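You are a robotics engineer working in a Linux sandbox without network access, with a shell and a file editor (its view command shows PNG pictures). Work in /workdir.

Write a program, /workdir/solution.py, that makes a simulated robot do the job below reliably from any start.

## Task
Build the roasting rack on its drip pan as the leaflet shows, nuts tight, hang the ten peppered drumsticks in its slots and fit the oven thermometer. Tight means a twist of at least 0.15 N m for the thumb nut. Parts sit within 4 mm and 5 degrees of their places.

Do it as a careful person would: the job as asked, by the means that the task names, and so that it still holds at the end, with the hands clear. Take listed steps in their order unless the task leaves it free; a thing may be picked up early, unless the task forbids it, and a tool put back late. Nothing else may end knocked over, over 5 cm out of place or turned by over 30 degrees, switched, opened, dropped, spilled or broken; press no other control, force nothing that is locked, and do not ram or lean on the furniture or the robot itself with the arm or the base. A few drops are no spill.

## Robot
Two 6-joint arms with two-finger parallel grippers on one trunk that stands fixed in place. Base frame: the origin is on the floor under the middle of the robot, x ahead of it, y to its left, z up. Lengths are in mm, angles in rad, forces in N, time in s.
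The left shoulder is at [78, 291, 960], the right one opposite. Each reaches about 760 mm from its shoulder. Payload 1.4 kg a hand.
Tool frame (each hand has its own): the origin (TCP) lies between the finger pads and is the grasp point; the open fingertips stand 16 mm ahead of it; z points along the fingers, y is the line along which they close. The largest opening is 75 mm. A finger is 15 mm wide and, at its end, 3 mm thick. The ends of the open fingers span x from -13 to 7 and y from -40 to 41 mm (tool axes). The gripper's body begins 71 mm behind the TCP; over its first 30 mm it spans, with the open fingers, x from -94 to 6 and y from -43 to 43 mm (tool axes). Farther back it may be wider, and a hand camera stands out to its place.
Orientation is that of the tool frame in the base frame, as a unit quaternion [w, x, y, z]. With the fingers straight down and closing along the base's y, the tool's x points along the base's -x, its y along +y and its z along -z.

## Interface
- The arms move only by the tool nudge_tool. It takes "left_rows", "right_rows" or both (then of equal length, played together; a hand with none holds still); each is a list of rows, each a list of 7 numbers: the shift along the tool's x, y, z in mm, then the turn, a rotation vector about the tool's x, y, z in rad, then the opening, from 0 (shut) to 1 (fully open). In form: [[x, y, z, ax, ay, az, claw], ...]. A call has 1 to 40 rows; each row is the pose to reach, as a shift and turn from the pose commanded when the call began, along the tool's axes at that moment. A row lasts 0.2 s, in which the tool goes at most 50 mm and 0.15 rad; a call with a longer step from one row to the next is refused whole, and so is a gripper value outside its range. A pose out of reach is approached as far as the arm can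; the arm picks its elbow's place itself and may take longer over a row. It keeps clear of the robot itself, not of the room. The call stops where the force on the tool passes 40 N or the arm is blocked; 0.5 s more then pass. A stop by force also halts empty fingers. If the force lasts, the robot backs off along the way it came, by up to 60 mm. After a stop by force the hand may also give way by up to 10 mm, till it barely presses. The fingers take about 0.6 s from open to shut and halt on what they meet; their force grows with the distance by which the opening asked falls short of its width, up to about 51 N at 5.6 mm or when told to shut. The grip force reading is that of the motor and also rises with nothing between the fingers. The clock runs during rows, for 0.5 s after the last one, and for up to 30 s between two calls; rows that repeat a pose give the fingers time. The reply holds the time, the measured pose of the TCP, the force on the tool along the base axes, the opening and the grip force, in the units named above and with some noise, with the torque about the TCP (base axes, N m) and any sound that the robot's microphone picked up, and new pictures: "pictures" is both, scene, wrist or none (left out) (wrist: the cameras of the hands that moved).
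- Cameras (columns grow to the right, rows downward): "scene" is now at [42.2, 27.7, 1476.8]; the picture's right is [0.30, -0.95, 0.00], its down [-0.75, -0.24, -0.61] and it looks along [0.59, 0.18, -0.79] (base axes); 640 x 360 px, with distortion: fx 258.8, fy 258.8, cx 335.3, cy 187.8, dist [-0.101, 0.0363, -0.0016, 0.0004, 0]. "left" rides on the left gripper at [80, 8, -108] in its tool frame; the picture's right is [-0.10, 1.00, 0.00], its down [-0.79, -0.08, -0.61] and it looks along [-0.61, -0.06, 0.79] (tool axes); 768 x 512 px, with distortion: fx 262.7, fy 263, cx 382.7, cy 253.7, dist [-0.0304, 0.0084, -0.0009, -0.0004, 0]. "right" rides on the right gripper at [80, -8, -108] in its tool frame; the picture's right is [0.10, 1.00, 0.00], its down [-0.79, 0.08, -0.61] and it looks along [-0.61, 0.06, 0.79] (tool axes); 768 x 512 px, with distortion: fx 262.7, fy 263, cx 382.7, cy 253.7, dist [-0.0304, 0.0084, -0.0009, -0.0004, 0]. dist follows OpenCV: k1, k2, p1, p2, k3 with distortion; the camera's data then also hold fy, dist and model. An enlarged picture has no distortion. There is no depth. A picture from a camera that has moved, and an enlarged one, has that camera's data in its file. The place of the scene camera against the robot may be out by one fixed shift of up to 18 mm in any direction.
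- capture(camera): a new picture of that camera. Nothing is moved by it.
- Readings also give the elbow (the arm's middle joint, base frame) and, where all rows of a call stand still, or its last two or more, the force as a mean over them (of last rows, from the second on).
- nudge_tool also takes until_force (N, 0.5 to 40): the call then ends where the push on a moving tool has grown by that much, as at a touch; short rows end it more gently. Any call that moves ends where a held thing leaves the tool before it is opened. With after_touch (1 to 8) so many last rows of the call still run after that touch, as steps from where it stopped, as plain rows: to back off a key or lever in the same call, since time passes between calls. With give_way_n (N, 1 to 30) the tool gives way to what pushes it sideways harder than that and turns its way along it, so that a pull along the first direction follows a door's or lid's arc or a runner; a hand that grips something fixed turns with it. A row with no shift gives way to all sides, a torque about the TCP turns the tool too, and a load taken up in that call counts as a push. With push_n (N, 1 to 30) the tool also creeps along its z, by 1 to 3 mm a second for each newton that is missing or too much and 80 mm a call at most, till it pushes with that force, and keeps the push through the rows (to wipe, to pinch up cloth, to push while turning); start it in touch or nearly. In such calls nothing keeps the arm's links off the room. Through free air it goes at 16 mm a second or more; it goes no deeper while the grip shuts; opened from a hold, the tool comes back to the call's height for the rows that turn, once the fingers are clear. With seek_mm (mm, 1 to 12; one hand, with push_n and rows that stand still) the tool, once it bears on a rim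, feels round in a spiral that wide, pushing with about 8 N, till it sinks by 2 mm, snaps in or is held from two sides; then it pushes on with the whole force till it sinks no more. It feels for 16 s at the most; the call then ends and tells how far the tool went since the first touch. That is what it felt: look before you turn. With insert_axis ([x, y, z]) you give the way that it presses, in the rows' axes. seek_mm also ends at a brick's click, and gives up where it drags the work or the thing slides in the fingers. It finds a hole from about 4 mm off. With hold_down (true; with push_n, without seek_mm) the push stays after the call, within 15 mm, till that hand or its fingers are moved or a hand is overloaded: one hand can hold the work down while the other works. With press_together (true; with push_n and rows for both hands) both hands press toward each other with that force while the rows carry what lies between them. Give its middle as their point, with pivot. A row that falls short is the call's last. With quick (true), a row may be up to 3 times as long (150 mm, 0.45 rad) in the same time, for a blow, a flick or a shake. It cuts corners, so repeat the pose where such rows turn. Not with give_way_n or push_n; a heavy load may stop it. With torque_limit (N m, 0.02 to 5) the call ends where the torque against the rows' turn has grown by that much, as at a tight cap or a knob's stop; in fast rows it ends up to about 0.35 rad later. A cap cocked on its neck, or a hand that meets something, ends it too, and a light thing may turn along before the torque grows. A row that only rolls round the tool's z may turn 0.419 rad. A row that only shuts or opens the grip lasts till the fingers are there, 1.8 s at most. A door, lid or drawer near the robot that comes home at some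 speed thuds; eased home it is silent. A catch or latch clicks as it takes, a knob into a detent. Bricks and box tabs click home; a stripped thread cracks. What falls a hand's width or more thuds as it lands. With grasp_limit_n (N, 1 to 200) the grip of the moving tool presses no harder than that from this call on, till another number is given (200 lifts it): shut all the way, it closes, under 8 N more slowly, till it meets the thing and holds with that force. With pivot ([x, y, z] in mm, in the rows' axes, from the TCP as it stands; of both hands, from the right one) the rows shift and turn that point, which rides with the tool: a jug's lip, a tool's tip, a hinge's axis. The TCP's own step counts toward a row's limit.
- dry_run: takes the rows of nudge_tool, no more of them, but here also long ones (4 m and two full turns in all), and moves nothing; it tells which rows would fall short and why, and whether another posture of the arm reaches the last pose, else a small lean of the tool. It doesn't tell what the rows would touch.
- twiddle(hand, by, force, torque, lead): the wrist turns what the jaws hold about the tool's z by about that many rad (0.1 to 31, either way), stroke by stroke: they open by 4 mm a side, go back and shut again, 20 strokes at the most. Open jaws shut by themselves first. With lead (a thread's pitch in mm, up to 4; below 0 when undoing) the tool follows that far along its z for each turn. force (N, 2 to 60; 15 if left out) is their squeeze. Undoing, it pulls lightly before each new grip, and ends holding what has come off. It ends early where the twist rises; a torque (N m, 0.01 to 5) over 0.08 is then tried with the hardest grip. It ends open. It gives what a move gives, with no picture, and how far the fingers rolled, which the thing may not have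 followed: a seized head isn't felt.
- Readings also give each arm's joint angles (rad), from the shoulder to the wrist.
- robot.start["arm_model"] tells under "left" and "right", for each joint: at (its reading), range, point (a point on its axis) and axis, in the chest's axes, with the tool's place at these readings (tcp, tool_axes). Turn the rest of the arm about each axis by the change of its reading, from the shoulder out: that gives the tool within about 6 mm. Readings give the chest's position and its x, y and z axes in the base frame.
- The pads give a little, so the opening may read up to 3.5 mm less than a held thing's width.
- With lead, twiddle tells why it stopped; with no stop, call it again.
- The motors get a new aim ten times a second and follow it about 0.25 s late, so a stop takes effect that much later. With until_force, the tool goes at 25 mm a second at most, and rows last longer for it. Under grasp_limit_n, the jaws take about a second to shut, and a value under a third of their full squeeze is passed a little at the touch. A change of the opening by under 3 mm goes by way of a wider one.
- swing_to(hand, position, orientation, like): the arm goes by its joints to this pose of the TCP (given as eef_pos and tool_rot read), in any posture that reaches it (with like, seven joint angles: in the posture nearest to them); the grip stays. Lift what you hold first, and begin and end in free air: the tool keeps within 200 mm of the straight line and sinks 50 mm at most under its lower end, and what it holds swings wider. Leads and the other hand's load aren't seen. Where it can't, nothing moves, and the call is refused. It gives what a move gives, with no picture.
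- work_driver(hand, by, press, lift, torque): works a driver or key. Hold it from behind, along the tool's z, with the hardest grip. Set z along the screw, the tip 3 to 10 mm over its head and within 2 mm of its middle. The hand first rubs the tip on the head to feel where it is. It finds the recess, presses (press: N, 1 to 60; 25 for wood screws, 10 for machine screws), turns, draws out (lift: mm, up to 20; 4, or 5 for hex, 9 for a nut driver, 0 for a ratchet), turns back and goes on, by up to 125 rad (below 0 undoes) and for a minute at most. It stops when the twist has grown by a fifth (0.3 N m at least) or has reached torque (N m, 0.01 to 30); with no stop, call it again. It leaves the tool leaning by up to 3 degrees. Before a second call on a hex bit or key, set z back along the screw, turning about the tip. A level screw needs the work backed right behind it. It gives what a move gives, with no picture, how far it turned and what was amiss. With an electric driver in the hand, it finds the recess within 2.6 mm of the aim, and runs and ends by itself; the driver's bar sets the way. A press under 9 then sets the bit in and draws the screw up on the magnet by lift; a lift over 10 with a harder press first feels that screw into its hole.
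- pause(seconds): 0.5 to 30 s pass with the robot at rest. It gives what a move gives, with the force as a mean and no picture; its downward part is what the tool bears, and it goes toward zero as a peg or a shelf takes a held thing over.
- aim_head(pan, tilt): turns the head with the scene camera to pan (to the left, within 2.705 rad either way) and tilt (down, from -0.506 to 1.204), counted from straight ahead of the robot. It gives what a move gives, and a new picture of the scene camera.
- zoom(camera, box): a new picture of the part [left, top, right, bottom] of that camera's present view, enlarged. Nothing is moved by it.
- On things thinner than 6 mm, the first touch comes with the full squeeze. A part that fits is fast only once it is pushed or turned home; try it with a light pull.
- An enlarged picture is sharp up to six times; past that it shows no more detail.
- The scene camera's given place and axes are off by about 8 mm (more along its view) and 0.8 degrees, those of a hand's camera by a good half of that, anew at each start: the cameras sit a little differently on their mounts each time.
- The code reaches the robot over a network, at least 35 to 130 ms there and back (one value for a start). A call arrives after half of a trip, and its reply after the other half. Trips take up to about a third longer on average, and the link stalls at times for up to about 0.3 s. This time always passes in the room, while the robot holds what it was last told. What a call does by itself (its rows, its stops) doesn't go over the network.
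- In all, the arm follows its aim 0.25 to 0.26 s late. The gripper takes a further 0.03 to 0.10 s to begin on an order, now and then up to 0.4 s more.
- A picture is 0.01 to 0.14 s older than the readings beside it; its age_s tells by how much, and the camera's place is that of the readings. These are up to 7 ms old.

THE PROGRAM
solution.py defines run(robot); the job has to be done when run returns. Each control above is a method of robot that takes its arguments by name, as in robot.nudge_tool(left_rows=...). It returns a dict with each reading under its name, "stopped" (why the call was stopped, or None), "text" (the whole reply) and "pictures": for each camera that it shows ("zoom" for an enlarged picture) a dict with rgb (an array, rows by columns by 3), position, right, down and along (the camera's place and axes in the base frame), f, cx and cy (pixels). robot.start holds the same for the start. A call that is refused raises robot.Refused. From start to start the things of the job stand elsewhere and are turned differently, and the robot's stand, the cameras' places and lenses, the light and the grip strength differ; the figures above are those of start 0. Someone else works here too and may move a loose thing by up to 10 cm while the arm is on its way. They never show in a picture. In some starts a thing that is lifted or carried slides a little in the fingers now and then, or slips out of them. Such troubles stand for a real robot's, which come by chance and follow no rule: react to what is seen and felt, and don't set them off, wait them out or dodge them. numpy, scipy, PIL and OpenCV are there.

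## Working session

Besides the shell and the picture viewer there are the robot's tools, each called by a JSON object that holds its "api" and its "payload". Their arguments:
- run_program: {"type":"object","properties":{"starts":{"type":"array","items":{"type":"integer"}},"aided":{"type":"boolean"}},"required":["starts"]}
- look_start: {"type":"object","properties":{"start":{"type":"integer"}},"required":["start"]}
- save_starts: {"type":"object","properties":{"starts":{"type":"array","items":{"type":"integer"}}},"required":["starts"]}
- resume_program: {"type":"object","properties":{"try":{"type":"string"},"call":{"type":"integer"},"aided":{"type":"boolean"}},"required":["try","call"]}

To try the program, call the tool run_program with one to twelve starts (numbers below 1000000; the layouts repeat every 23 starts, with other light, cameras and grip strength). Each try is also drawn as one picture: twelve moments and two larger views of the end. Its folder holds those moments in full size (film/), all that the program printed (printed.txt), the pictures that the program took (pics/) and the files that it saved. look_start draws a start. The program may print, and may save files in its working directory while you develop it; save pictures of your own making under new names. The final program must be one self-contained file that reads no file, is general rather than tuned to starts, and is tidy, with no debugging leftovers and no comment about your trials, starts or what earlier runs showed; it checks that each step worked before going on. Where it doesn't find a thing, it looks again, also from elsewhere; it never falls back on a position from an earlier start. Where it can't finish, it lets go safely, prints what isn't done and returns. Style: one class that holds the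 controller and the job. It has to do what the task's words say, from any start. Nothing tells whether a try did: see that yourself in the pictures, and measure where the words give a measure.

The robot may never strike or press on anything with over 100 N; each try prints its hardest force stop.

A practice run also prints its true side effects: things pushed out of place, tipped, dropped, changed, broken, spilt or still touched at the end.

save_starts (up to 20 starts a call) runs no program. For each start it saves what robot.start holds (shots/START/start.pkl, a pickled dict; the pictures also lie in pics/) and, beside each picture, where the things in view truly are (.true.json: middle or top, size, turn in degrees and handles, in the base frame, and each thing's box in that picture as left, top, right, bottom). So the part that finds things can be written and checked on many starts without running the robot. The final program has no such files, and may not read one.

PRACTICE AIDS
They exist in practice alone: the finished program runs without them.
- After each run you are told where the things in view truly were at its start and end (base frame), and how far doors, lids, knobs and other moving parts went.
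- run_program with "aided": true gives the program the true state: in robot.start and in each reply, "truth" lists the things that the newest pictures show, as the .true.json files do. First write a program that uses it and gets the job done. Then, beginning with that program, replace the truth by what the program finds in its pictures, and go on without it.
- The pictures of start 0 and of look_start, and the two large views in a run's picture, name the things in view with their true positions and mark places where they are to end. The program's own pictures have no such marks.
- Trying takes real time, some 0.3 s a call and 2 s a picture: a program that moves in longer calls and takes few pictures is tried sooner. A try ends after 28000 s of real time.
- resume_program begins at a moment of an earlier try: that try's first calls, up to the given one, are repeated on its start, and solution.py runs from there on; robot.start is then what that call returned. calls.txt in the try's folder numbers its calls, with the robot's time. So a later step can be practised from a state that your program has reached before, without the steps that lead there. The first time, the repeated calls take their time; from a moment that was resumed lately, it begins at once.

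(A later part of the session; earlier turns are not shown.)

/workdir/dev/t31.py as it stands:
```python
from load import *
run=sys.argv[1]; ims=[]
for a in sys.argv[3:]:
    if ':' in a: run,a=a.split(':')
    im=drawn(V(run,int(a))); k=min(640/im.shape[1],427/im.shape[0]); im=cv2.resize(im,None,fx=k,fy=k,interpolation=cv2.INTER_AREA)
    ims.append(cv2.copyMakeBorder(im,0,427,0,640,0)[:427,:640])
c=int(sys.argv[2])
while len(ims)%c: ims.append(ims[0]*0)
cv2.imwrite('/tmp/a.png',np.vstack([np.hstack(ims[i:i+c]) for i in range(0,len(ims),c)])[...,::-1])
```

```bash
cd /workdir; cat src/c_parts.py
```

```text
# The parts. Each has its z axis along its length, pointing up once it is fitted.

def leg_edges(eye, step):
    corners = np.array([[1, 1], [-1, 1], [-1, -1], [1, -1]]) * LEG_HALF
    edges = [line_edges((*corner, 0), (*corner, LEG_LENGTH), int(30 / step) + 2) for corner in corners
             if ((eye[:2] - corner) * corner > 0).any()]
    for z, shows in ((0, eye[2] < 0), (LEG_LENGTH, eye[2] > LEG_LENGTH)):
        end = rectangle_edges((0, 0, z), (LEG_HALF, LEG_HALF), step)
        edges.append(end[faces(eye, end) | shows])
    tip = LEG_LENGTH + STUD_LENGTH
    stud = turned_edges(((LEG_LENGTH + 2, 2.9), (tip, 2.9)), eye, step, ((tip, 2.9),))
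    return np.vstack(edges + [stud])


def turned_edges(profile, eye, step, rings):
    """What shows from the eye of a turned shape: the outline of its (height, radius) profile, and these rings."""
    heights, radii = np.array(profile, float).T
    edges = [np.zeros((0, 6))] + [ring_edges((0, 0, z), radius, int(6 * radius / step) + 4) for z, radius in rings]
    for (low, inner), (high, outer) in zip(profile, profile[1:]):
        cosine = (inner + (eye[2] - low) * (outer - inner) / max(high - low, 1e-3)) / max(np.hypot(*eye[:2]), 1e-3)
        if high - low > 1 and abs(cosine) < 1:
            for angle in np.arctan2(eye[1], eye[0]) + np.array([-1, 1]) * np.arccos(cosine):
                outward = np.array([np.cos(angle), np.sin(angle), 0])
                edges.append(line_edges(inner * outward + low * UP, outer * outward + high * UP, int((high - low) / step) + 1))
    edges = np.vstack(edges)
    sight = eye - edges[:, :3]
    passed = edges[:, None, :3] + (sight / np.linalg.norm(sight, axis=1)[:, None])[:, None] * np.geomspace(1.5, 110, 22)[:, None]
    width = np.interp(passed[..., 2], heights, radii, left=0, right=0)
    hidden = (np.hypot(passed[..., 0], passed[..., 1]) < width - 0.3) & (passed[..., 2] < heights[-1] - 0.1)
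    return edges[~hidden.any(1)]


def turned(profile, rings, flatness=1.0):
    """The outline function of a turned shape, which may be flattened along its x axis."""
    sizes = np.array([flatness, 1, 1])
    return lambda eye, step: turned_edges(profile, eye / sizes, step, rings) * np.tile(sizes, 2)


def plate_edges(eye, step):
    outline = plate_outline(3 * step)
    boss = turned_edges(((0, BOSS_RADIUS), (BOSS_HEIGHT, BOSS_RADIUS)), eye, step, ((BOSS_HEIGHT, BOSS_RADIUS),))
    return np.vstack([outline[~faces(eye, outline)], boss] + [ring_edges((*corner, 0), 4, 10) for corner in CORNERS])


def socket_edges(eye, step):
    return np.vstack([rectangle_edges((0, 0, 0), (half, half), step) for half in (10.5, 6.6)])


def best_guess(random, sight, tips, misses):
    """The change of a part's place that is most likely to let its tips in, after they were stopped at these offsets.

    The place is least sure along the line of sight."""
    if not misses:
        return np.zeros(6)
    along = unit(sight * [1, 1, 0])
    spread = np.array([np.r_[1.0 * along, 0, 0, 0], np.r_[0.65 * np.cross(UP, along), 0, 0, 0], [0, 0, 0, 0, 0, 0.003]])
    changes = random.normal(size=(1500, 3)) * random.choice([1, 1, 2.2], (1500, 1)) @ spread
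    offsets = changes[:, None, :2] + changes[:, None, 5:] * np.cross(UP, tips)[:, :2]

    def chances(tried):
        return 0.85 * np.exp(-np.linalg.norm(offsets - tried[:, None], axis=-1).max(-1) ** 4)

    return changes[np.argmax(chances(offsets[:300]) @ np.prod(1 - chances(np.array(misses)), 0))]


def golden(colour):
    return colour[..., 2] < 0.42 * colour[..., 1]


def grey(colour):
    return (colour[..., 1] > 0.85 * colour[..., 0]) & (colour[..., 2] > 0.85 * colour[..., 1])


def pale(colour):
    bright = colour[..., 1] > 0.6 * np.percentile(colour[..., 1], 99)
    return bright & (colour[..., 1] > 0.75 * colour[..., 0]) & (colour[..., 2] > 0.73 * colour[..., 1])


def red(colour):
    return (colour[..., 1] < 0.75 * colour[..., 0]) & (colour[..., 2] > 0.8 * colour[..., 1])


def holds_on(solids, grips, spins=(0,)):
    """Ways to hold a part, as tool poses in its frame, in runs of leans from 0 to 350 degrees.

    A grip is: which solid, the height on the axis, the width there, how far ahead of the TCP it lies, a cost,
    and the degrees by which the jaws are tilted toward the part's axis, if they are."""
    rows, about, lean = grid(np.arange(len(grips)), np.array(spins) * DEG, np.arange(0, 360, 10) * DEG)
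    solid, height, width, depth, cost, tilt = np.array([(*grip, 0)[:6] for grip in grips], float)[rows].T
    tools = frame(height[:, None] * UP, spin(0, tilt * DEG) @ pointing(about, lean)) @ frame(-depth[:, None] * UP)
    for k, tool in enumerate(tools):
        balls = gripper_balls("left", width[k] + 3)
        others = [box(frame((0, 0, z)), half, radius) for j, (z, half, radius) in enumerate(solids) if j != solid[k]]
        own = [box(frame((0, 0, z)), half, radius) for z, half, radius in solids]
        centres = placed(tool, balls[:, :3])
        gaps = np.where(balls[:, 2] < -60, distances(centres, own) - 4, distances(centres, others)) - balls[:, 3]
        cost[k] += np.inf if gaps.min() < 2 else 0
    return Record(tools=tools, heights=height, widths=width, costs=cost)


def planned(part, hold, tool, end, place, final):
    """A move: a part is taken at a tool pose and brought, at another, to a place. The holds of both hands are counted through."""
    holds = part.kind.holds
    hand, hold = divmod(hold, len(holds.costs))
    return Record(part=part, hand=HANDS[hand], height=holds.heights[hold], width=holds.widths[hold],
                  tool=tool, end=end, place=place, final=final)


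def kind_of(name, solids, grips=((0, 0, 0, 0, 0),), spins=(0,), **traits):
    usual = dict(count=1, alike=24, landmark=0, squeeze=200, lift=40, play=0.04, depth=16, hover=16, tolerance=4, on_top=True, plain=0.33)
    return Record(name=name, solids=solids, holds=holds_on(solids, grips, spins), **{**usual, **traits})


# outline: its edges as seen from a place. solids: swollen boxes (height of the middle, half sizes, swelling).
# tint: a colour that makes up the share 'tinted' within reach of the height 'middle' on its axis; busy: the reach
# within which it shows edges. rests: the tilts, in degrees, at which it can lie, with the height of that middle and
# the headings that look different; wobble: how far off such a tilt it may be. alike: into how many like sectors a
# turn about its axis falls. landmark: one in how many of its edges helps to place a camera while it is loose.
# squeeze and lift: the force and the height with which it is picked up; play: how far it may turn in the fingers.
# depth: how far it slips into its place; mouth: the edges of what it slips into or over; hover: the gap from which
# it is lined up. doubt: the spread of its pose once it is in its place; tolerance: how far off that it may be seen;
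# on_top: whether only what shows of it over the plate counts there; plain: the least score with which it shows.
LEG = kind_of("leg", count=4, outline=leg_edges, solids=((75, (6, 6, 75), 0.5), (156, (0, 0, 7), 2)),
              tint=grey, middle=148, reach=6, tinted=0.2, busy=5, landmark=1,
              rests=((0, 148, range(0, 90, 15)), (90, 6, range(0, 360, 5))), wobble=0.008, alike=4,
              grips=((0, 115, 12, 6, 0), (0, 100, 12, 11, 0.5), (0, 85, 12, 11, 1)), weight=0.15, lift=72,
              depth=SOCKET_TOP - PAN_FLOOR, mouth=socket_edges, hover=38, doubt=(2, 2, 3, 0.008, 0.008, 0.02), tolerance=7,
              on_top=False, plain=0.2)
# The hand's camera has to see a held leg's foot.
LEG.holds.costs += np.clip(np.arccos(unit(inverse(LEG.holds.tools)[:, :3, 3] - CAMERA_PLACE) @ CAMERA_AXIS) / DEG - 34, 0, 6) ** 2 / 4
PLATE = kind_of("plate", outline=plate_edges, solids=((-1.5, (156, 68, 0), 2), (12, (0, 0, 4), 12)),
                tint=grey, middle=0, reach=60, tinted=0.75, busy=8, landmark=1,
                rests=((0, 14, range(0, 180, 3)),), wobble=0.008, alike=2,
                grips=((1, 16, 24, 6, 0),), spins=range(0, 180, 45), weight=0.8, doubt=(0.7, 0.7, 2, 0.012, 0.012, 0.005))
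NUT = kind_of("nut", count=4, solids=((7.5, (4, 4, 0), 8),),
              outline=turned(((0, 7), (5, 7), (5, 11.7), (14, 11.7), (15, 11)), ((0, 3.2), (0, 7), (5.5, 11.7), (15, 11), (15, 3.2))),
              tint=golden, middle=10, reach=10, tinted=0.06, busy=8,
              rests=((0, 10, [0]), (90, 12, range(0, 360, 20)), (180, 5, [0]), (43, 12, range(0, 360, 20))), wobble=0.04,
              grips=((0, 10, 24, 9, 0), (0, 10, 24, 11.5, 1.2), (0, 10, 24, 14, 3), (0, 7.5, 15, 9, 4, 90), (0, 7.5, 15, 9, 4, -90)),
              weight=0.03, depth=6.7, mouth=turned(((-13, 2.85), (-1, 2.85), (0, 2.2)), ((-13, 4), (0, 2.2))),
              doubt=(0.7, 0.7, 3, 0.003, 0.003, 0.01))
DRUMSTICK = kind_of("drumstick", count=10,
                    outline=turned(((-114, 8), (-108, 16.7), (-98, 21.4), (-86, 23.4), (-74, 22.2), (-62, 18.7), (-48, 14), (-34, 9.5),
                                    (-22, 7.4), (-8, 6.9), (-1, 7), (0, 11), (3.5, 14.2), (11.7, 14.2), (16, 10.5)),
                                   ((-114, 8), (0, 11), (16, 10.5)), 0.855),
                    solids=((8, (4, 4, 0), 9), (-20, (0, 0, 16), 7), (-55, (0, 0, 5), 15), (-86, (0, 0, 5), 22)),
                    tint=pale, middle=-80, reach=12, tinted=0.5, busy=16, landmark=5,
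                    rests=((93, 18.5, range(0, 360, 6)),), wobble=0.02,
                    grips=((0, KNUCKLE, 28, 8, 0),), weight=0.1, squeeze=4.5, lift=6, play=0.12,
                    doubt=(2, 7, 0.4, 0.012, 0.012, 0.25), tolerance=2.8, plain=0.27)
THERMOMETER = kind_of("thermometer", solids=((33, (0, 0, 31), 2.5), (73, (13, 13, 0), 7)),
                      outline=turned(((0, 0.5), (4, 2), (66, 2), (68, 22), (80, 22)), ((68, 22), (80, 22))),
                      tint=grey, middle=73, reach=22, tinted=0.05, busy=14,
                      rests=((72, 23, range(0, 360, 8)), (90, 22, range(0, 360, 8)), (180, 7, [0]), (63, 28, range(0, 360, 8)),
                             (160, 13, range(0, 360, 30))), wobble=0.05,
                      grips=((1, 74, 44, 6, 0), (1, 74, 44, 12, 0.8), (0, 55, 4, 12, 2), (0, 45, 4, 9, 0.5), (0, 25, 4, 9, 1),
                             (0, 8, 4, 11, 3), (0, 8, 4, 11, 6, 20), (0, 8, 4, 11, 6, -20)),
                      weight=0.04, lift=80,
                      depth=STEM_LENGTH, mouth=turned(((-BOSS_HEIGHT, BOSS_RADIUS), (0, BOSS_RADIUS)), ((0, BOSS_RADIUS), (0, 2.6))),
                      hover=14, doubt=(0.8, 0.8, 2.5, 0.02, 0.02, 0.01))
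POST = kind_of("post", outline=turned(((0, 12), (70, 12)), ((70, 12), (70, 3.5))), solids=((32, (3, 3, 28), 10),),
               tint=red, middle=68, reach=8, tinted=0.3, busy=8, landmark=3, rests=((0, 68, [0]),), wobble=0.005)

# The leaflet's steps: each part with its place on the pan.
STEPS = ([(LEG, frame((*corner, PAN_FLOOR))) for corner in CORNERS] + [(PLATE, frame((0, 0, PLATE_TOP)))]
         + [(NUT, frame((*corner, PLATE_TOP))) for corner in CORNERS]
         + [(DRUMSTICK, frame((x, y, PLATE_TOP), spin(2, np.pi / 2))) for y in (SLOT_SEAT, -SLOT_SEAT) for x in SLOTS]
         + [(THERMOMETER, frame((0, 0, PLATE_TOP + BOSS_HEIGHT - STEM_LENGTH)))])


def part_at(kind, pose, fitted=False):
    return Record(kind=kind, pose=pose, fitted=fitted, tight=False, allowance=0)


def resting_spread(kind):
    return np.diag([3.5, 3.5, 1.0, kind.wobble, kind.wobble, 0.07]) ** 2


def part_edges(kind, pose, eye, step):
    return edges_at(pose, kind.outline(placed(inverse(pose), [eye])[0], step))


def part_boxes(kind, pose):
    return [box(pose @ frame((0, 0, z)), half, radius) for z, half, radius in kind.solids]


def part_balls(kind, pose):
    balls = []
    for z, half, radius in kind.solids:
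        slim = max(half[:2]) < 8
        spans = [np.zeros(1) if slim and axis < 2 else np.linspace(-size, size, int(np.ceil(size / (6 if slim else 14))) + 1)
                 for axis, size in enumerate(half)]
        centres = placed(pose, np.array(grid(*spans)).T + z * UP)
        balls.append(np.c_[centres, np.full(len(centres), radius + slim * 1.2 * half[0])])
    return np.vstack(balls)


def surroundings(kind, pose, margin):
    """Points that enclose a part, with a margin."""
    balls = part_balls(kind, pose)
    return (balls[:, None, :3] + np.vstack([np.eye(3), -np.eye(3)]) * (balls[:, None, 3:] + margin)).reshape(-1, 3)


def knuckle_of(poses):
    return poses[..., :3, 3] + KNUCKLE * poses[..., :3, 2]


def hanging(knuckles, across):
    """The poses of drumsticks that swing down from their knuckles about these axes."""
    forward = unit(np.cross(across, UP))
    axes = np.stack([forward, across, np.cross(forward, across)], -1)
    return frame(knuckles - KNUCKLE * axes[..., 2], axes)


def knuckle_holds(knuckles, headings, leans):
    return frame(knuckles, pointing(headings, leans)) @ frame((0, 0, -8))


def nut_holds(nut, headings, lean):
    """Tool poses round an upright nut, at which the fingertips stay just above its underside."""
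    return frame(nut[:3, 3] + (5 + 7 * np.cos(lean) + 8 * np.sin(lean)) * UP, pointing(headings, lean)) @ frame((2, 0, -9))


def middle_of(kind, poses):
    return poses[..., :3, 3] + kind.middle * poses[..., :3, 2]


def posed(kind, middles, axes):
    return frame(middles - kind.middle * axes[..., 2], axes)


def moved_about_middle(kind, pose, change):
    return posed(kind, middle_of(kind, pose) + change[..., :3], turn(change[..., 3:]) @ pose[..., :3, :3])


def rested(kind, pose):
    """The pose, tilted about its middle to the nearest way of resting."""
    tilt = np.arccos(np.clip(pose[2, 2], -1, 1))
    nearest = min((rest[0] * DEG for rest in kind.rests), key=lambda rest: abs(rest - tilt))
    return moved_about_middle(kind, pose, np.r_[0, 0, 0, (nearest - tilt) * unit(np.cross(UP, pose[:3, 2]))])


def pose_scores(view, field, kind, poses, step=5):
    """How well the part, at each of these poses, explains edges in the view."""
    eyes = ((view.pose[:3, 3] - poses[:, :3, 3])[:, None] @ poses[:, :3, :3])[:, 0]
    sectors = np.round(5 * eyes / np.linalg.norm(eyes, axis=1)[:, None]) @ [1, 16, 256]
    scores = np.zeros(len(poses))
    for sector in np.unique(sectors):
        group = sectors == sector
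        scores[group] = edge_scores(view, field, edges_at(poses[group], kind.outline(eyes[group].mean(0), step)))
    return scores


def fit_part(views, kind, pose, spread, boxes=(), reaches=(5, 3, 2)):
    """Fits a part's pose, of which the spread is given about its middle, to its edges in the views."""
    outlines = {}
    for view in views:
        edges = kind.outline(placed(inverse(pose), [view.pose[:3, 3]])[0], 2.5)
        outlines[id(view)] = edges[in_sight(view.pose[:3, 3], placed(pose, edges[:, :3]), boxes)]
    fit = fit_edges(views, lambda change, view: edges_at(moved_about_middle(kind, pose, change), outlines[id(view)]), spread, reaches)
    fit.pose = moved_about_middle(kind, pose, fit.values)
    return fit


def apart(kind, poses, scores, gap, most):
    """The best poses, no two of which are alike."""
    ends = np.hstack([middle_of(kind, poses), 30 * poses[:, :3, 2]])
    chosen, scores = [], scores.copy()
    while len(chosen) < most and scores.max(initial=-1) > 0:
        chosen.append(np.argmax(scores))
        scores[np.linalg.norm(ends - ends[chosen[-1]], axis=1) < gap] = -1
    return poses[chosen]


def search(view, kind, spots, rests, random, most):
    """Parts that rest in these ways at any of these spots on the ground, as fits, the best first."""
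    if not len(spots):
        return []
    scale = view.focal / np.median(np.linalg.norm(spots - view.pose[:3, 3], axis=1))
    field, shown = edge_field(view.soft, max(1, 0.9 * scale)), view.mask == 0
    tinted = cv2.GaussianBlur((kind.tint(view.soft + 4) & shown).astype(np.float32), (0, 0), kind.reach * scale / 2)
    busy = cv2.GaussianBlur(np.linalg.norm(field, axis=2) * shown, (0, 0), kind.busy * scale)
    likely = ((tinted > kind.tinted) & (busy > 0.03 + 0.5 / kind.busy)).astype(np.uint8)
    poses = []
    for tilt, height, headings in rests:
        pixels = project(view, spots + height * UP)
        middles = spots[(sample(likely, pixels) > 0) & in_view(view, pixels)] + height * UP
        poses += [posed(kind, middles, spin(2, heading * DEG) @ spin(1, tilt * DEG)) for heading in headings]
    poses = np.concatenate(poses)
    if not len(poses):
        return []
    poses = apart(kind, poses, pose_scores(view, edge_field(view.soft, 2 * scale), kind, poses, 9), 14, 6 * most + 24)
    for size in (1, 0.5):
        tried = moved_about_middle(kind, poses[:, None], size * random.normal(size=(len(poses), 40, 6)) * [2, 2, 0, 0, 0, 0.05])
        scores = pose_scores(view, field, kind, tried.reshape(-1, 4, 4)).reshape(-1, 40)
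        poses = tried[np.arange(len(poses)), scores.argmax(1)]
    fits = [fit_part([view], kind, pose, resting_spread(kind), (), (3, 2, 2)) for pose in apart(kind, poses, scores.max(1), 10, 2 * most + 6)]
    for fit in fits:
        fit.score = pose_scores(view, field, kind, fit.pose[None], 2.5)[0]
    return sorted(fits, key=lambda fit: -fit.score)


def refit(view, kind, pose, spread, boxes, random):
    """Fits a part that should be near a pose, also if it is some way off."""
    fit = fit_part([view], kind, pose, spread, boxes)
    for stages in (((2, 3), (0.8, 2), (0.4, 1.2)), ((5, 5), (2, 3), (0.8, 2), (0.4, 1.2))):
        if fit.share < 0.85:
            changes = np.zeros((1, 6))
            for size, blur in stages:
                changes = changes[random.integers(len(changes), size=800)] + size * random.multivariate_normal(np.zeros(6), spread, 800)
                scores = pose_scores(view, edge_field(view.soft, blur * view.scale), kind, moved_about_middle(kind, pose, changes))
                changes = changes[np.argsort(-scores)[:20]]
            second = fit_part([view], kind, moved_about_middle(kind, pose, changes[0]), 2 * spread, boxes, (4, 3, 2))
            fit = second if second.share > fit.share + 0.07 else fit
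    return fit


def fit_in_place(view, kind, pose, boxes, random):
    """Fits a part that should be in its place on the rack; the fit also has a score of how plainly it shows."""
    eye, doubt = view.pose[:3, 3], np.array(kind.doubt)

    def shown(at):
        edges = part_edges(kind, at, eye, 2)
        return edges[in_sight(eye, edges[:, :3], boxes) & (edges[:, 2] > PLATE_TOP - 2 if kind.on_top else True)]

    edges, shifts = shown(pose), random.uniform(-3, 3, (1500, 3)) * doubt[:3]
    if len(edges) < 12:
        return Record(pose=pose, score=0)
    for blur in (1.4, 0.7):
        field = edge_field(view.soft, blur * view.scale)
        scores = edge_scores(view, field, edges_at(frame(shifts), edges[::len(edges) // 150 + 1])) - 0.003 * np.linalg.norm(shifts, axis=1)
        best = shifts[np.argsort(-scores)[:20]]
        shifts = best[random.integers(20, size=400)] + random.normal(size=(400, 3)) * np.minimum(doubt[:3] / 2, 1)
    fit = fit_part([view], kind, shifted(pose, best[0]), np.minimum(doubt, 2), boxes, (3, 2, 2))
    fit.score = edge_scores(view, field, shown(fit.pose)[None])[0]
    if kind is DRUMSTICK:
        # The knuckle is lighter than the plate between the slots.
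        spots = placed(fit.pose, ring_edges((0, 0, 14), 7, 24)[:, :3]), np.array(grid(pose[0, 3] + np.array([-27, 27]), pose[1, 3] * np.linspace(0.4, 1.3, 9), [PLATE_TOP])).T
        knuckle, plate = (np.median(sample(view.soft, project(view, each))[:, 1]) for each in spots)
        fit.score *= knuckle > 1.08 * plate
    return fit


def traced_to_foot(view, hold):
    """A held leg's pose, turned between the pads till its foot lies where its near face is first seen to end."""
    edges = part_edges(LEG, hold, view.pose[:3, 3], 0.6)
    across = (np.abs(edges[:, 4]) > 0.7) & (np.abs(edges[:, 1] - hold[1, 3]) < 4)
    foot = edges[across & (np.abs(placed(inverse(hold), edges[:, :3])[:, 2]) < 0.1), :3]
    if not len(foot):
        return hold
    turns = frame((0, 0, 8), spin(1, np.arange(-0.13, 0.1, 0.002))) @ frame((0, 0, -8))
    colours = sample(view.soft, project(view, placed(turns, foot))).mean(1)
    steps = colours[9:-3] - colours[3:-9]
    sudden = np.flatnonzero(np.linalg.norm(2 * steps - colours[12:] + colours[:-12], axis=1) > 5.5)
    if not len(sudden):
        return hold
    return turns[6 + sudden[0] + np.argmax(np.linalg.norm(steps[sudden[0]:sudden[0] + 14], axis=1))] @ hold


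def find_leaflet(view):
    """The pose of the leaflet, a grey card that leans back on the yellow wood behind the mat."""
    x, y, yaw = grid(np.arange(195, 300, 4), np.arange(-120, 121, 4), np.arange(-21, 22, 1.5) * DEG)
    poses = frame(np.c_[x, y, np.full(len(x), TABLE_TOP + 2)], spin(2, yaw) @ spin(1, -60 * DEG))
    field = edge_field(np.log(view.soft + 10) @ np.float32([[150], [0], [-150]]), 1.5)
    return poses[np.argmax(edge_scores(view, field, edges_at(poses, rectangle_edges((148, 0, 0), (148, 210), 30))))]


def finger_boxes(opening):
    """The fingers, in the tool frame."""
    return [block((back, side * (opening / 2 + 1) - (side < 0) * thick, low), (7, side * (opening / 2 + 1) + (side > 0) * thick, high))
            for side in (-1, 1) for low, high, back, thick in ((0, 15, -12, 3), (-15, 0, -25, 6), (-40, -15, -45, 12))]


RACK = corners_of((-170, -95, PAN_FLOOR), (170, 95, PLATE_TOP + 20))
UNSEEN = ("ground", "pan", "leaflet", "robot", "unexplored")
FIXTURES = UNSEEN + ("holders", "sockets")
```

```bash
cd /workdir/dev; ls ../runs/018_start21/v | sed -n '/^02[4-9]/p' | tr '\n' ' '; ls ../runs/018_start59/v | sed -n '/^02[4-9]/p' | tr '\n' ' '; python t31.py 018_start21 3 249 256 257 290 291 018_start59:245 246 248 249
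```

```text
0241.pkl 0242.pkl 0249.pkl 0256.pkl 0257.pkl 0259.pkl 0260.pkl 0261.pkl 0262.pkl 0268.pkl 0270.pkl 0271.pkl 0272.pkl 0273.pkl 0281.pkl 0288.pkl 0289.pkl 0290.pkl 0291.pkl 0293.pkl 0294.pkl 0295.pkl 0296.pkl 0245.pkl 0246.pkl 0248.pkl 0249.pkl 0251.pkl 0252.pkl 0253.pkl 0254.pkl 0260.pkl 0262.pkl 0263.pkl 0265.pkl 0266.pkl 0268.pkl 0269.pkl 0270.pkl 0271.pkl 0277.pkl 0279.pkl 0280.pkl 0281.pkl 0282.pkl 0290.pkl 0298.pkl 0299.pkl 
```

View /tmp/a.png

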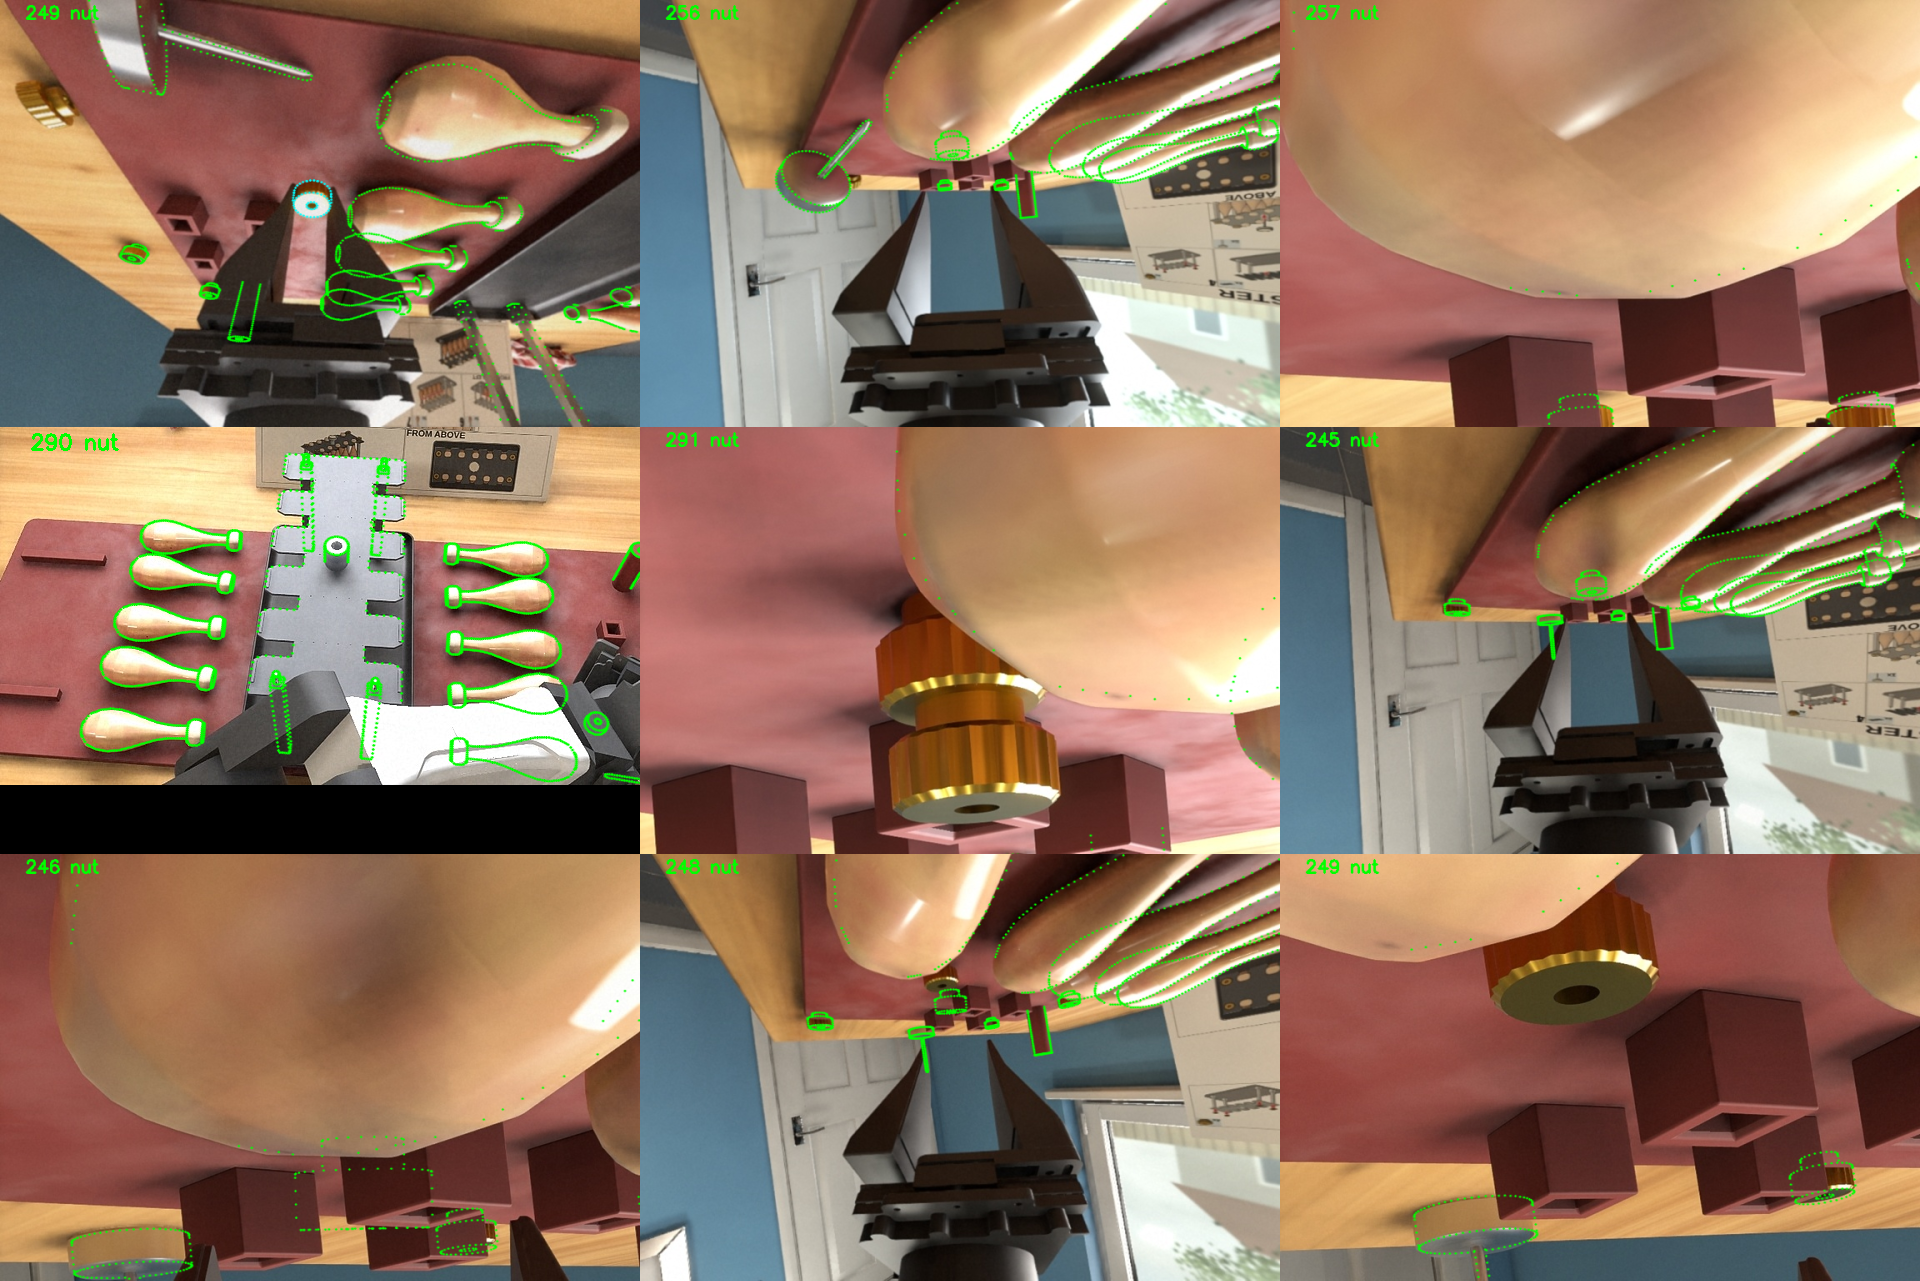

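```bash
cd /workdir; awk '/CHECKPOINT plate/{f=1} f{print} /RECOVER/{if(f)exit}' runs/018_start57/log.txt | grep -vE "look" | cut -c1-170 | head -90
```

```text
[177 313s] CHECKPOINT plate 177
[177 313s] STEP nut [143.  45. 907.]
[191 314s] stock nut [ -46.9 -298.2  759.8] t1 y130 [-105.1 -434.8  759.8] t2 y121 [-182.8 -308.4  750. ] t1 y168
[191 314s] stock thermometer [-195.  -416.6  762. ] t92 y-157
[191 314s] PICK right nut [-105.1 -434.8  759.8] t2 y121 at 10.0 d9 h33 l49 r-1 -> [143.  45. 913.] t0 h29 l50 r0
[194 336s]   close True [-109.  -436.2  760.9] t0 y21
[198 344s]   picked True right [-116.4 -438.2  803.9] F [ 0.  -0.3 -4.2] w 21.3
[201 350s]   hold 34 0.42 [ 1.   0.8 -0.9] [-0.1  1.3  0.3] w 21.3 tilt 1.9
[202 350s]   mouth 30 0.67 [-0.2  0.1  0.5]
[206 360s]   settle 3 [ 0.3 -0.7  2.9]
[207 362s]   plumb 11>-0 aim [142.8  45.1] from [ 0.3 -0.7 13.6] to [3.1 2.3 7.9] F [11.  6.  2.]
[210 368s]   settle 2 [-0.4  0.3  0.8]
[211 370s]   plumb 11>-0 aim [142.7  45.5] from [-0.4  0.3 11.5] to [1.8 2.4 7.7] F [7. 4. 2.]
[214 376s]   plumb 11>-0 aim [143.7  45.7] from [-0.2 -0.   8.7] to [3.8 2.8 8. ] F [11.  5.  3.]
[218 385s]   settle 3 [0.3 0.6 0.3]
[219 386s]   plumb 11>-0 aim [141.9  44.4] from [ 0.3  0.6 11. ] to [-0.2  0.5  4. ] F [12.  7.  2.]
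[223 389s]   hold 38 0.47 [-0.8  0.1  2.2] [2.2 0.4 1.7] w 21.3 tilt 0.6
[224 389s]   mouth 26 0.76 [ 0.4  0.5 -0. ]
[228 399s]   settle 3 [0.5 0.8 3.5]
[229 401s]   plumb 11>-0 aim [143.4  45.5] from [ 0.5  0.8 14.2] to [-0.5  1.1  0.7] F [ 1. -1.  3.]
[230 402s]   plumb -0>-6 aim [143.4  45.5] from [-0.5  1.1  0.7] to [ 1.5  2.6 -0.4] F [6. 2. 6.]
[233 403s] PAN [2.2 0.3] 0.06 total [2.2 0.3] 0.06
[235 403s]   hold 45 0.55 [-17.5  -0.6   4.2] [-0.  -4.2 -3.5] w 21.3 tilt 5.8
[239 414s]   settle 3 [ 1.  -1.4  1.4]
[240 416s]   plumb 11>-0 aim [143.   45.1] from [ 1.  -1.4 12.1] to [ 4.7  2.  11.7] F [10.  4.  4.]
[243 422s]   settle 2 [0.1 0.3 1.4]
[244 424s]   plumb 11>-0 aim [143.   45.2] from [ 0.1  0.3 12.1] to [ 3.7  3.5 13.1] F [15.  9.  4.]
[247 431s]   settle 2 [0.3 0.  1.6]
[248 433s]   plumb 11>-0 aim [142.4  44.9] from [ 0.3  0.  12.3] to [ 4.4  3.  13.7] F [16.  7.  4.]
[254 437s]   hold 56 0.70 [-6.8 -0.3  5.6] [-0.7 -0.4 -0.7] w 21.3 tilt 0.3
[255 437s]   mouth 28 0.61 [0.1 0.8 0. ]
[259 447s]   settle 3 [-0.8 -2.5 -4.7]
[260 449s]   plumb 11>-0 aim [143.1  45.8] from [-0.8 -2.5  6. ] to [4.  0.7 6.9] F [0. 0. 4.]
[264 458s]   settle 3 [-0.4  0.4 -0.4]
[265 460s]   plumb 11>-0 aim [143.   45.9] from [-0.4  0.4 10.3] to [7.  2.7 7.7] F [6. 4. 3.]
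[268 466s]   settle 2 [ 0.5  0.3 -0.4]
[269 468s]   plumb 11>-0 aim [143.8  45.9] from [ 0.5  0.3 10.3] to [3.6 1.8 7. ] F [3. 2. 3.]
[273 477s]   settle 3 [-0.3  0.4  1.7]
[274 479s]   plumb 11>-0 aim [142.9  45.2] from [-0.3  0.4 12.4] to [6.2 0.4 7.6] F [8. 4. 3.]
[280 483s]   hold 51 0.63 [ 0.1 -0.5  0.4] [ 0.1 -0.1  0.4] w 21.3 tilt 0.2
[283 485s]   mouth 711 0.84 [0. 0. 0.]
[287 494s]   settle 3 [0.7 1.9 1.6]
[288 496s]   plumb 11>-0 aim [143.4  44.3] from [ 0.7  1.9 12.3] to [4.6 0.6 6.3] F [2. 2. 2.]
[292 505s]   settle 3 [-0.2 -0.2 -1.5]
[293 507s]   plumb 11>-0 aim [143.2  44.2] from [-0.2 -0.2  9.2] to [6.5 0.4 6.5] F [4. 4. 3.]
[297 516s]   settle 3 [-0.   0.1 -1.9]
[298 518s]   plumb 11>-0 aim [141.4  44.3] from [-0.   0.1  8.8] to [6.1 2.  7.7] F [-9. -5.  1.]
[302 527s]   settle 3 [ 0.4 -0.7  2.2]
[303 529s]   plumb 11>-0 aim [144.1  44.7] from [ 0.4 -0.7 12.9] to [7.4 2.2 8.7] F [7. 5. 4.]
[309 533s]   hold 41 0.51 [-0.6 -0.2  0.7] [0.1 0.2 0. ] w 21.1 tilt 0.3
[310 533s]   mouth 24 0.52 [-0.4  0.2 -0.5]
[313 539s]   plumb 11>-0 aim [142.9  45.5] from [ 0.3  0.3 11.8] to [7.3 4.1 8.7] F [3. 2. 5.]
[317 548s]   settle 3 [ 0.2 -0.5 -1.6]
[318 550s]   plumb 11>-0 aim [140.7  44.2] from [ 0.2 -0.5  9.1] to [5.6 3.6 8.9] F [4. 2. 3.]
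[321 557s]   settle 2 [ 0.1  0.1 -0.6]
[322 558s]   plumb 11>-0 aim [142.2  46.5] from [ 0.1  0.1 10.1] to [4.2 3.1 8.6] F [9. 4. 4.]
[326 568s]   settle 3 [ 0.5 -0.3  2.4]
[327 569s]   plumb 11>-0 aim [144.9  46.3] from [ 0.5 -0.3 13.1] to [2.1 2.2 8. ] F [0. 0. 3.]
[333 574s]   hold 44 0.54 [-1.1  0.5  0.1] [-0.1 -0.3 -0.2] w 21.1 tilt 0.2
[336 576s]   mouth 704 0.84 [0. 0. 0.]
[340 585s]   settle 3 [ 0.  -0.1 -3.1]
[341 587s]   plumb 11>-0 aim [141.4  45.5] from [ 0.  -0.1  7.6] to [6.2 2.8 9. ] F [2. 1. 2.]
[345 596s]   settle 3 [-0.7  0.9  1.2]
[346 598s]   plumb 11>-0 aim [143.2  43.7] from [-0.7  0.9 11.9] to [5.2 1.7 8.7] F [2. 2. 4.]
[350 607s]   settle 3 [-0.2 -0.3 -1.6]
[351 609s]   plumb 11>-0 aim [144.7  46.8] from [-0.2 -0.3  9.1] to [6.6 0.9 8.4] F [-1.  0.  3.]
[354 614s]   plumb 11>-0 aim [139.8  44.2] from [ 0.1 -0.3 10.9] to [5.8 2.6 9. ] F [9. 6. 4.]
[360 618s]   hold 51 0.63 [0.6 0.4 0.9] [-0.2  0.6 -0. ] w 21.1 tilt 0.1
[361 618s]   mouth 25 0.54 [-0.8  1.6  0.3]
[365 628s]   settle 3 [-0.3  0.9  0.1]
[366 630s]   plumb 11>-0 aim [145.3  48.8] from [-0.3  0.9 10.8] to [5.3 3.9 8.3] F [4. 2. 3.]
[370 639s]   settle 3 [ 0.3  0.  -1.4]
[371 641s]   plumb 11>-0 aim [142.5  44.8] from [0.3 0.  9.3] to [4.1 2.5 7.9] F [3. 1. 3.]
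[374 648s]   settle 2 [0.3 0.4 0.8]
[375 649s]   plumb 11>-0 aim [144.   46.4] from [ 0.3  0.4 11.5] to [4.7 3.5 7.8] F [5. 3. 3.]
[379 658s]   settle 3 [ 0.6 -0.3  1.6]
[380 660s]   plumb 11>-0 aim [142.2  48.4] from [ 0.6 -0.3 12.3] to [4.2 3.5 7.9] F [5. 3. 3.]
[381 662s] RECOVER <run_path>.Trouble: a nut does not go into its place ['insist', 'fit', 'fit', 'push_in', 'mate']
```

```bash
cd /workdir; cat src/a_geo.py | sed -n 1,140p
```

```text
"""Builds the drumstick roaster: legs, plate, thumb nuts, drumsticks and thermometer.

All places are kept in the site frame, which goes with the drip pan: its origin lies on the floor
under the pan's middle, x runs along the pan away from the robot and z points up.
Lengths are in mm, angles in rad.
Every hand picture is matched to the edges of the kit, which keeps a model of each arm's errors
up to date; moves are planned through that model against boxes that stand for the things around.
"""
from contextlib import suppress
from types import SimpleNamespace as Record

import cv2
import numpy as np
from scipy.sparse.csgraph import dijkstra
from scipy.spatial.transform import Rotation

DEG = np.pi / 180
UP = np.array([0., 0., 1.])
HANDS = ("left", "right")

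# The arm: six joints, mirrored so that both arms share one set of equations.
MIRROR = {"left": -1, "right": 1}
SHOULDER = {"left": np.array([60., 300., 960.]), "right": np.array([60., -300., 960.])}
JOINT_AXES = (2, 1, 1, 1, 0, 2)
JOINT_OFFSETS = np.array([[0, 0, 0], [20, 0, 0], [0, 0, 264], [-60, 0, 245], [0, 0, 74], [0, 0, 0.]])
TOOL_OFFSET = np.array([44, 0, 166.3])
FOREARM, FOREARM_BEND = np.hypot(60, 245), np.arctan2(60, 245)
JOINT_LOW = np.array([-2.583, -1.535, FOREARM_BEND + 0.2, -1.535, -1.535, -2.059])
JOINT_HIGH = np.array([2.583, 2.059, 3.054, 1.535, 1.535, 2.059])
LINK_MASSES = ((1, 1.47, (0, 0, 132)), (2, 0.98, (-30, 0, 122)), (3, 0.47, (0, 0, 37)),
               (4, 0.4, (0, 0, 20)), (5, 0.5, (5, 0, 85)))
FULL_OPENING, JAW_ROOM, REGRASP_COST = 75.0, 16.0, 1.5
CAMERA_PLACE, CAMERA_AXIS = np.array([80., 0, -108]), np.array([-0.61, 0, 0.79])

# The arm's errors, as (usual value, spread). Per joint, in degrees: offset, sag per N m, slack
# that gravity takes up, slack behind the motor, and a part that changes from pose to pose.
# Then the shift of the shoulder, and the shift and turn of the camera on its mount.
ERROR_PRIOR = np.hstack([
    np.array([[0, -0.7, 0.7, 0.7, 0, 0], [1.0, 0.8, 0.8, 2.5, 1.5, 2.5]]) * DEG,
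    np.array([[0, 0.07, -0.05, 0.5, 1, 0], [0, 0.02, 0.15, 0.3, 1.5, 0]]) * DEG,
    np.array([[0, 0, 0, 0.12, 0.15, 0.6], [0, 0, 0, 0.1, 0.25, 0.5]]) * DEG,
    np.array([[-0.14, -0.07, -0.03, -0.03, -0.1, -0.07], [0.04, 0.04, 0.03, 0.03, 0.04, 0.04]]) * DEG,
    np.array([[0, 0, 0, 0, 0, 0], [0.07, 0.06, 0.08, 0.12, 0.15, 0.2]]) * DEG,
    [[0, 0, 0], [14, 12, 7]],
    [[0, 0, 0], [4, 4, 4]],
    np.array([[0, 0, 0], [0.5, 0.5, 0.5]]) * DEG])
PASSING, SHOULDER_SHIFT, MOUNT = slice(24, 30), slice(30, 33), slice(33, 39)

# Postures for measuring them: degrees aside from the pan, reach, height, and the lean, roll and tilt of the hand.
VIEWPOINTS = np.array([[0, 330, 1010, 5, 0, 0], [25, 380, 990, 12, 55, 0], [-5, 330, 990, 5, -50, 0],
                       [15, 470, 985, 40, 10, 0], [30, 330, 980, 0, 20, 25], [0, 400, 985, 20, -10, -20]])
HEAD = np.array([20., 0, 1480])

# The kit.
TABLE_TOP, MAT_TOP, PAN_FLOOR, PAN_RIM, SOCKET_TOP = 740.0, 749.8, 754.0, 768.8, 779.1
MAT_HALF, PAN_HALF, PLATE_HALF = (170, 440), (166.5, 92.5), (158, 70)
CORNERS = np.array([[143., 45], [143, -45], [-143, 45], [-143, -45]])
HOLES = np.c_[CORNERS, np.zeros(4)]
LEG_HALF, LEG_LENGTH, STUD_LENGTH = 6.0, 150.0, 16.0
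PLATE_THICKNESS, BOSS_RADIUS, BOSS_HEIGHT = 3.0, 12.0, 27.0
PLATE_TOP = PAN_FLOOR + LEG_LENGTH + PLATE_THICKNESS
SLOTS, SLOT_SEAT = np.array([108., 54, 0, -54, -108]), 44.5
KNUCKLE, STEM_LENGTH = 8.0, 68.0
THREAD_LENGTH, THREAD_PITCH, NUT_OPENING = 6.3, 1.0, 42.0
TABLE = (-210, -590), (350, 520)
MAT_COLOUR = np.array([1.61, 1, 0.96])

# Turning a nut: the squeeze that runs it down and slips once it is seated, the squeeze that tests it,
# and the twist, in N m over the arm's own friction, that it must resist then.
RUNNING_SQUEEZE, TESTING_SQUEEZE, TIGHT_TWIST = 18, 36, 0.22
# The squeeze under which a drumstick swings straight.
LOOSE_SQUEEZE = 1.5
# The ground is taken to lie a little lower than it does, so that fingertips may brush it.
BRUSH, ATTEMPTS = 3.5, 8


def frame(origin=(0, 0, 0), axes=np.eye(3)):
    """Pose matrices from origins and axes, of which either may be a stack."""
    origin, axes = np.asarray(origin, float), np.asarray(axes, float)
    pose = np.zeros(np.broadcast_shapes(origin.shape[:-1], axes.shape[:-2]) + (4, 4))
    pose[..., :3, :3], pose[..., :3, 3], pose[..., 3, 3] = axes, origin, 1
    return pose


def inverse(pose):
    return np.linalg.inv(pose)


def placed(pose, points):
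    return np.asarray(points, float) @ np.swapaxes(pose[..., :3, :3], -1, -2) + pose[..., None, :3, 3]


def turn(vector):
    vector = np.array(vector, float)
    return Rotation.from_rotvec(vector.reshape(-1, 3)).as_matrix().reshape(vector.shape + (3,))


def turn_of(axes):
    return Rotation.from_matrix(axes).as_rotvec()


def spin(axis, angle):
    """Turns about the x, y or z axis."""
    i, j = (axis + 1) % 3, (axis + 2) % 3
    axes = np.zeros(np.shape(angle) + (3, 3))
    axes[..., axis, axis] = 1
    axes[..., i, i] = axes[..., j, j] = np.cos(angle)
    axes[..., j, i], axes[..., i, j] = np.sin(angle), -np.sin(angle)
    return axes


def shifted(pose, shift):
    return frame(pose[..., :3, 3] + shift, pose[..., :3, :3])


def nudged(pose, change):
    """The pose shifted, and turned about its own origin, along the outer axes."""
    return frame(pose[:3, 3] + change[:3], turn(change[3:6]) @ pose[:3, :3])


def difference(goal, pose):
    return np.r_[goal[:3, 3] - pose[:3, 3], turn_of(goal[:3, :3] @ pose[:3, :3].T)]


def between(start, goal, count):
    change = difference(goal, start)
    return np.array([nudged(start, change * k / count) for k in range(1, count + 1)])


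def pointing(heading, lean):
    """Tool axes with level jaws: the fingers point down, leant forward along the heading."""
    return spin(2, heading) @ spin(1, np.pi - np.asarray(lean))


def heading_of(tool):
    return np.arctan2(-tool[0, 1], tool[1, 1])


def unit(vectors):
    return vectors / np.maximum(np.linalg.norm(vectors, axis=-1, keepdims=True), 1e-9)
```

```bash
cd /workdir/dev; ls ../runs/018_start57/v | sed -n '/^0\(19\|2\|3[0-9]\)/p' | tr '\n' ' '; python t31.py 018_start57 3 201 202 223 224 235 254 255 280 360
```

```text
0191.pkl 0193.pkl 0194.pkl 0200.pkl 0201.pkl 0202.pkl 0222.pkl 0223.pkl 0224.pkl 0231.pkl 0232.pkl 0233.pkl 0234.pkl 0235.pkl 0251.pkl 0252.pkl 0253.pkl 0254.pkl 0255.pkl 0277.pkl 0278.pkl 0279.pkl 0280.pkl 0281.pkl 0282.pkl 0283.pkl 0306.pkl 0307.pkl 0308.pkl 0309.pkl 0310.pkl 0330.pkl 0331.pkl 0332.pkl 0333.pkl 0334.pkl 0335.pkl 0336.pkl 0357.pkl 0358.pkl 0359.pkl 0360.pkl 0361.pkl 0388.pkl 0389.pkl 0390.pkl 0391.pkl 
```

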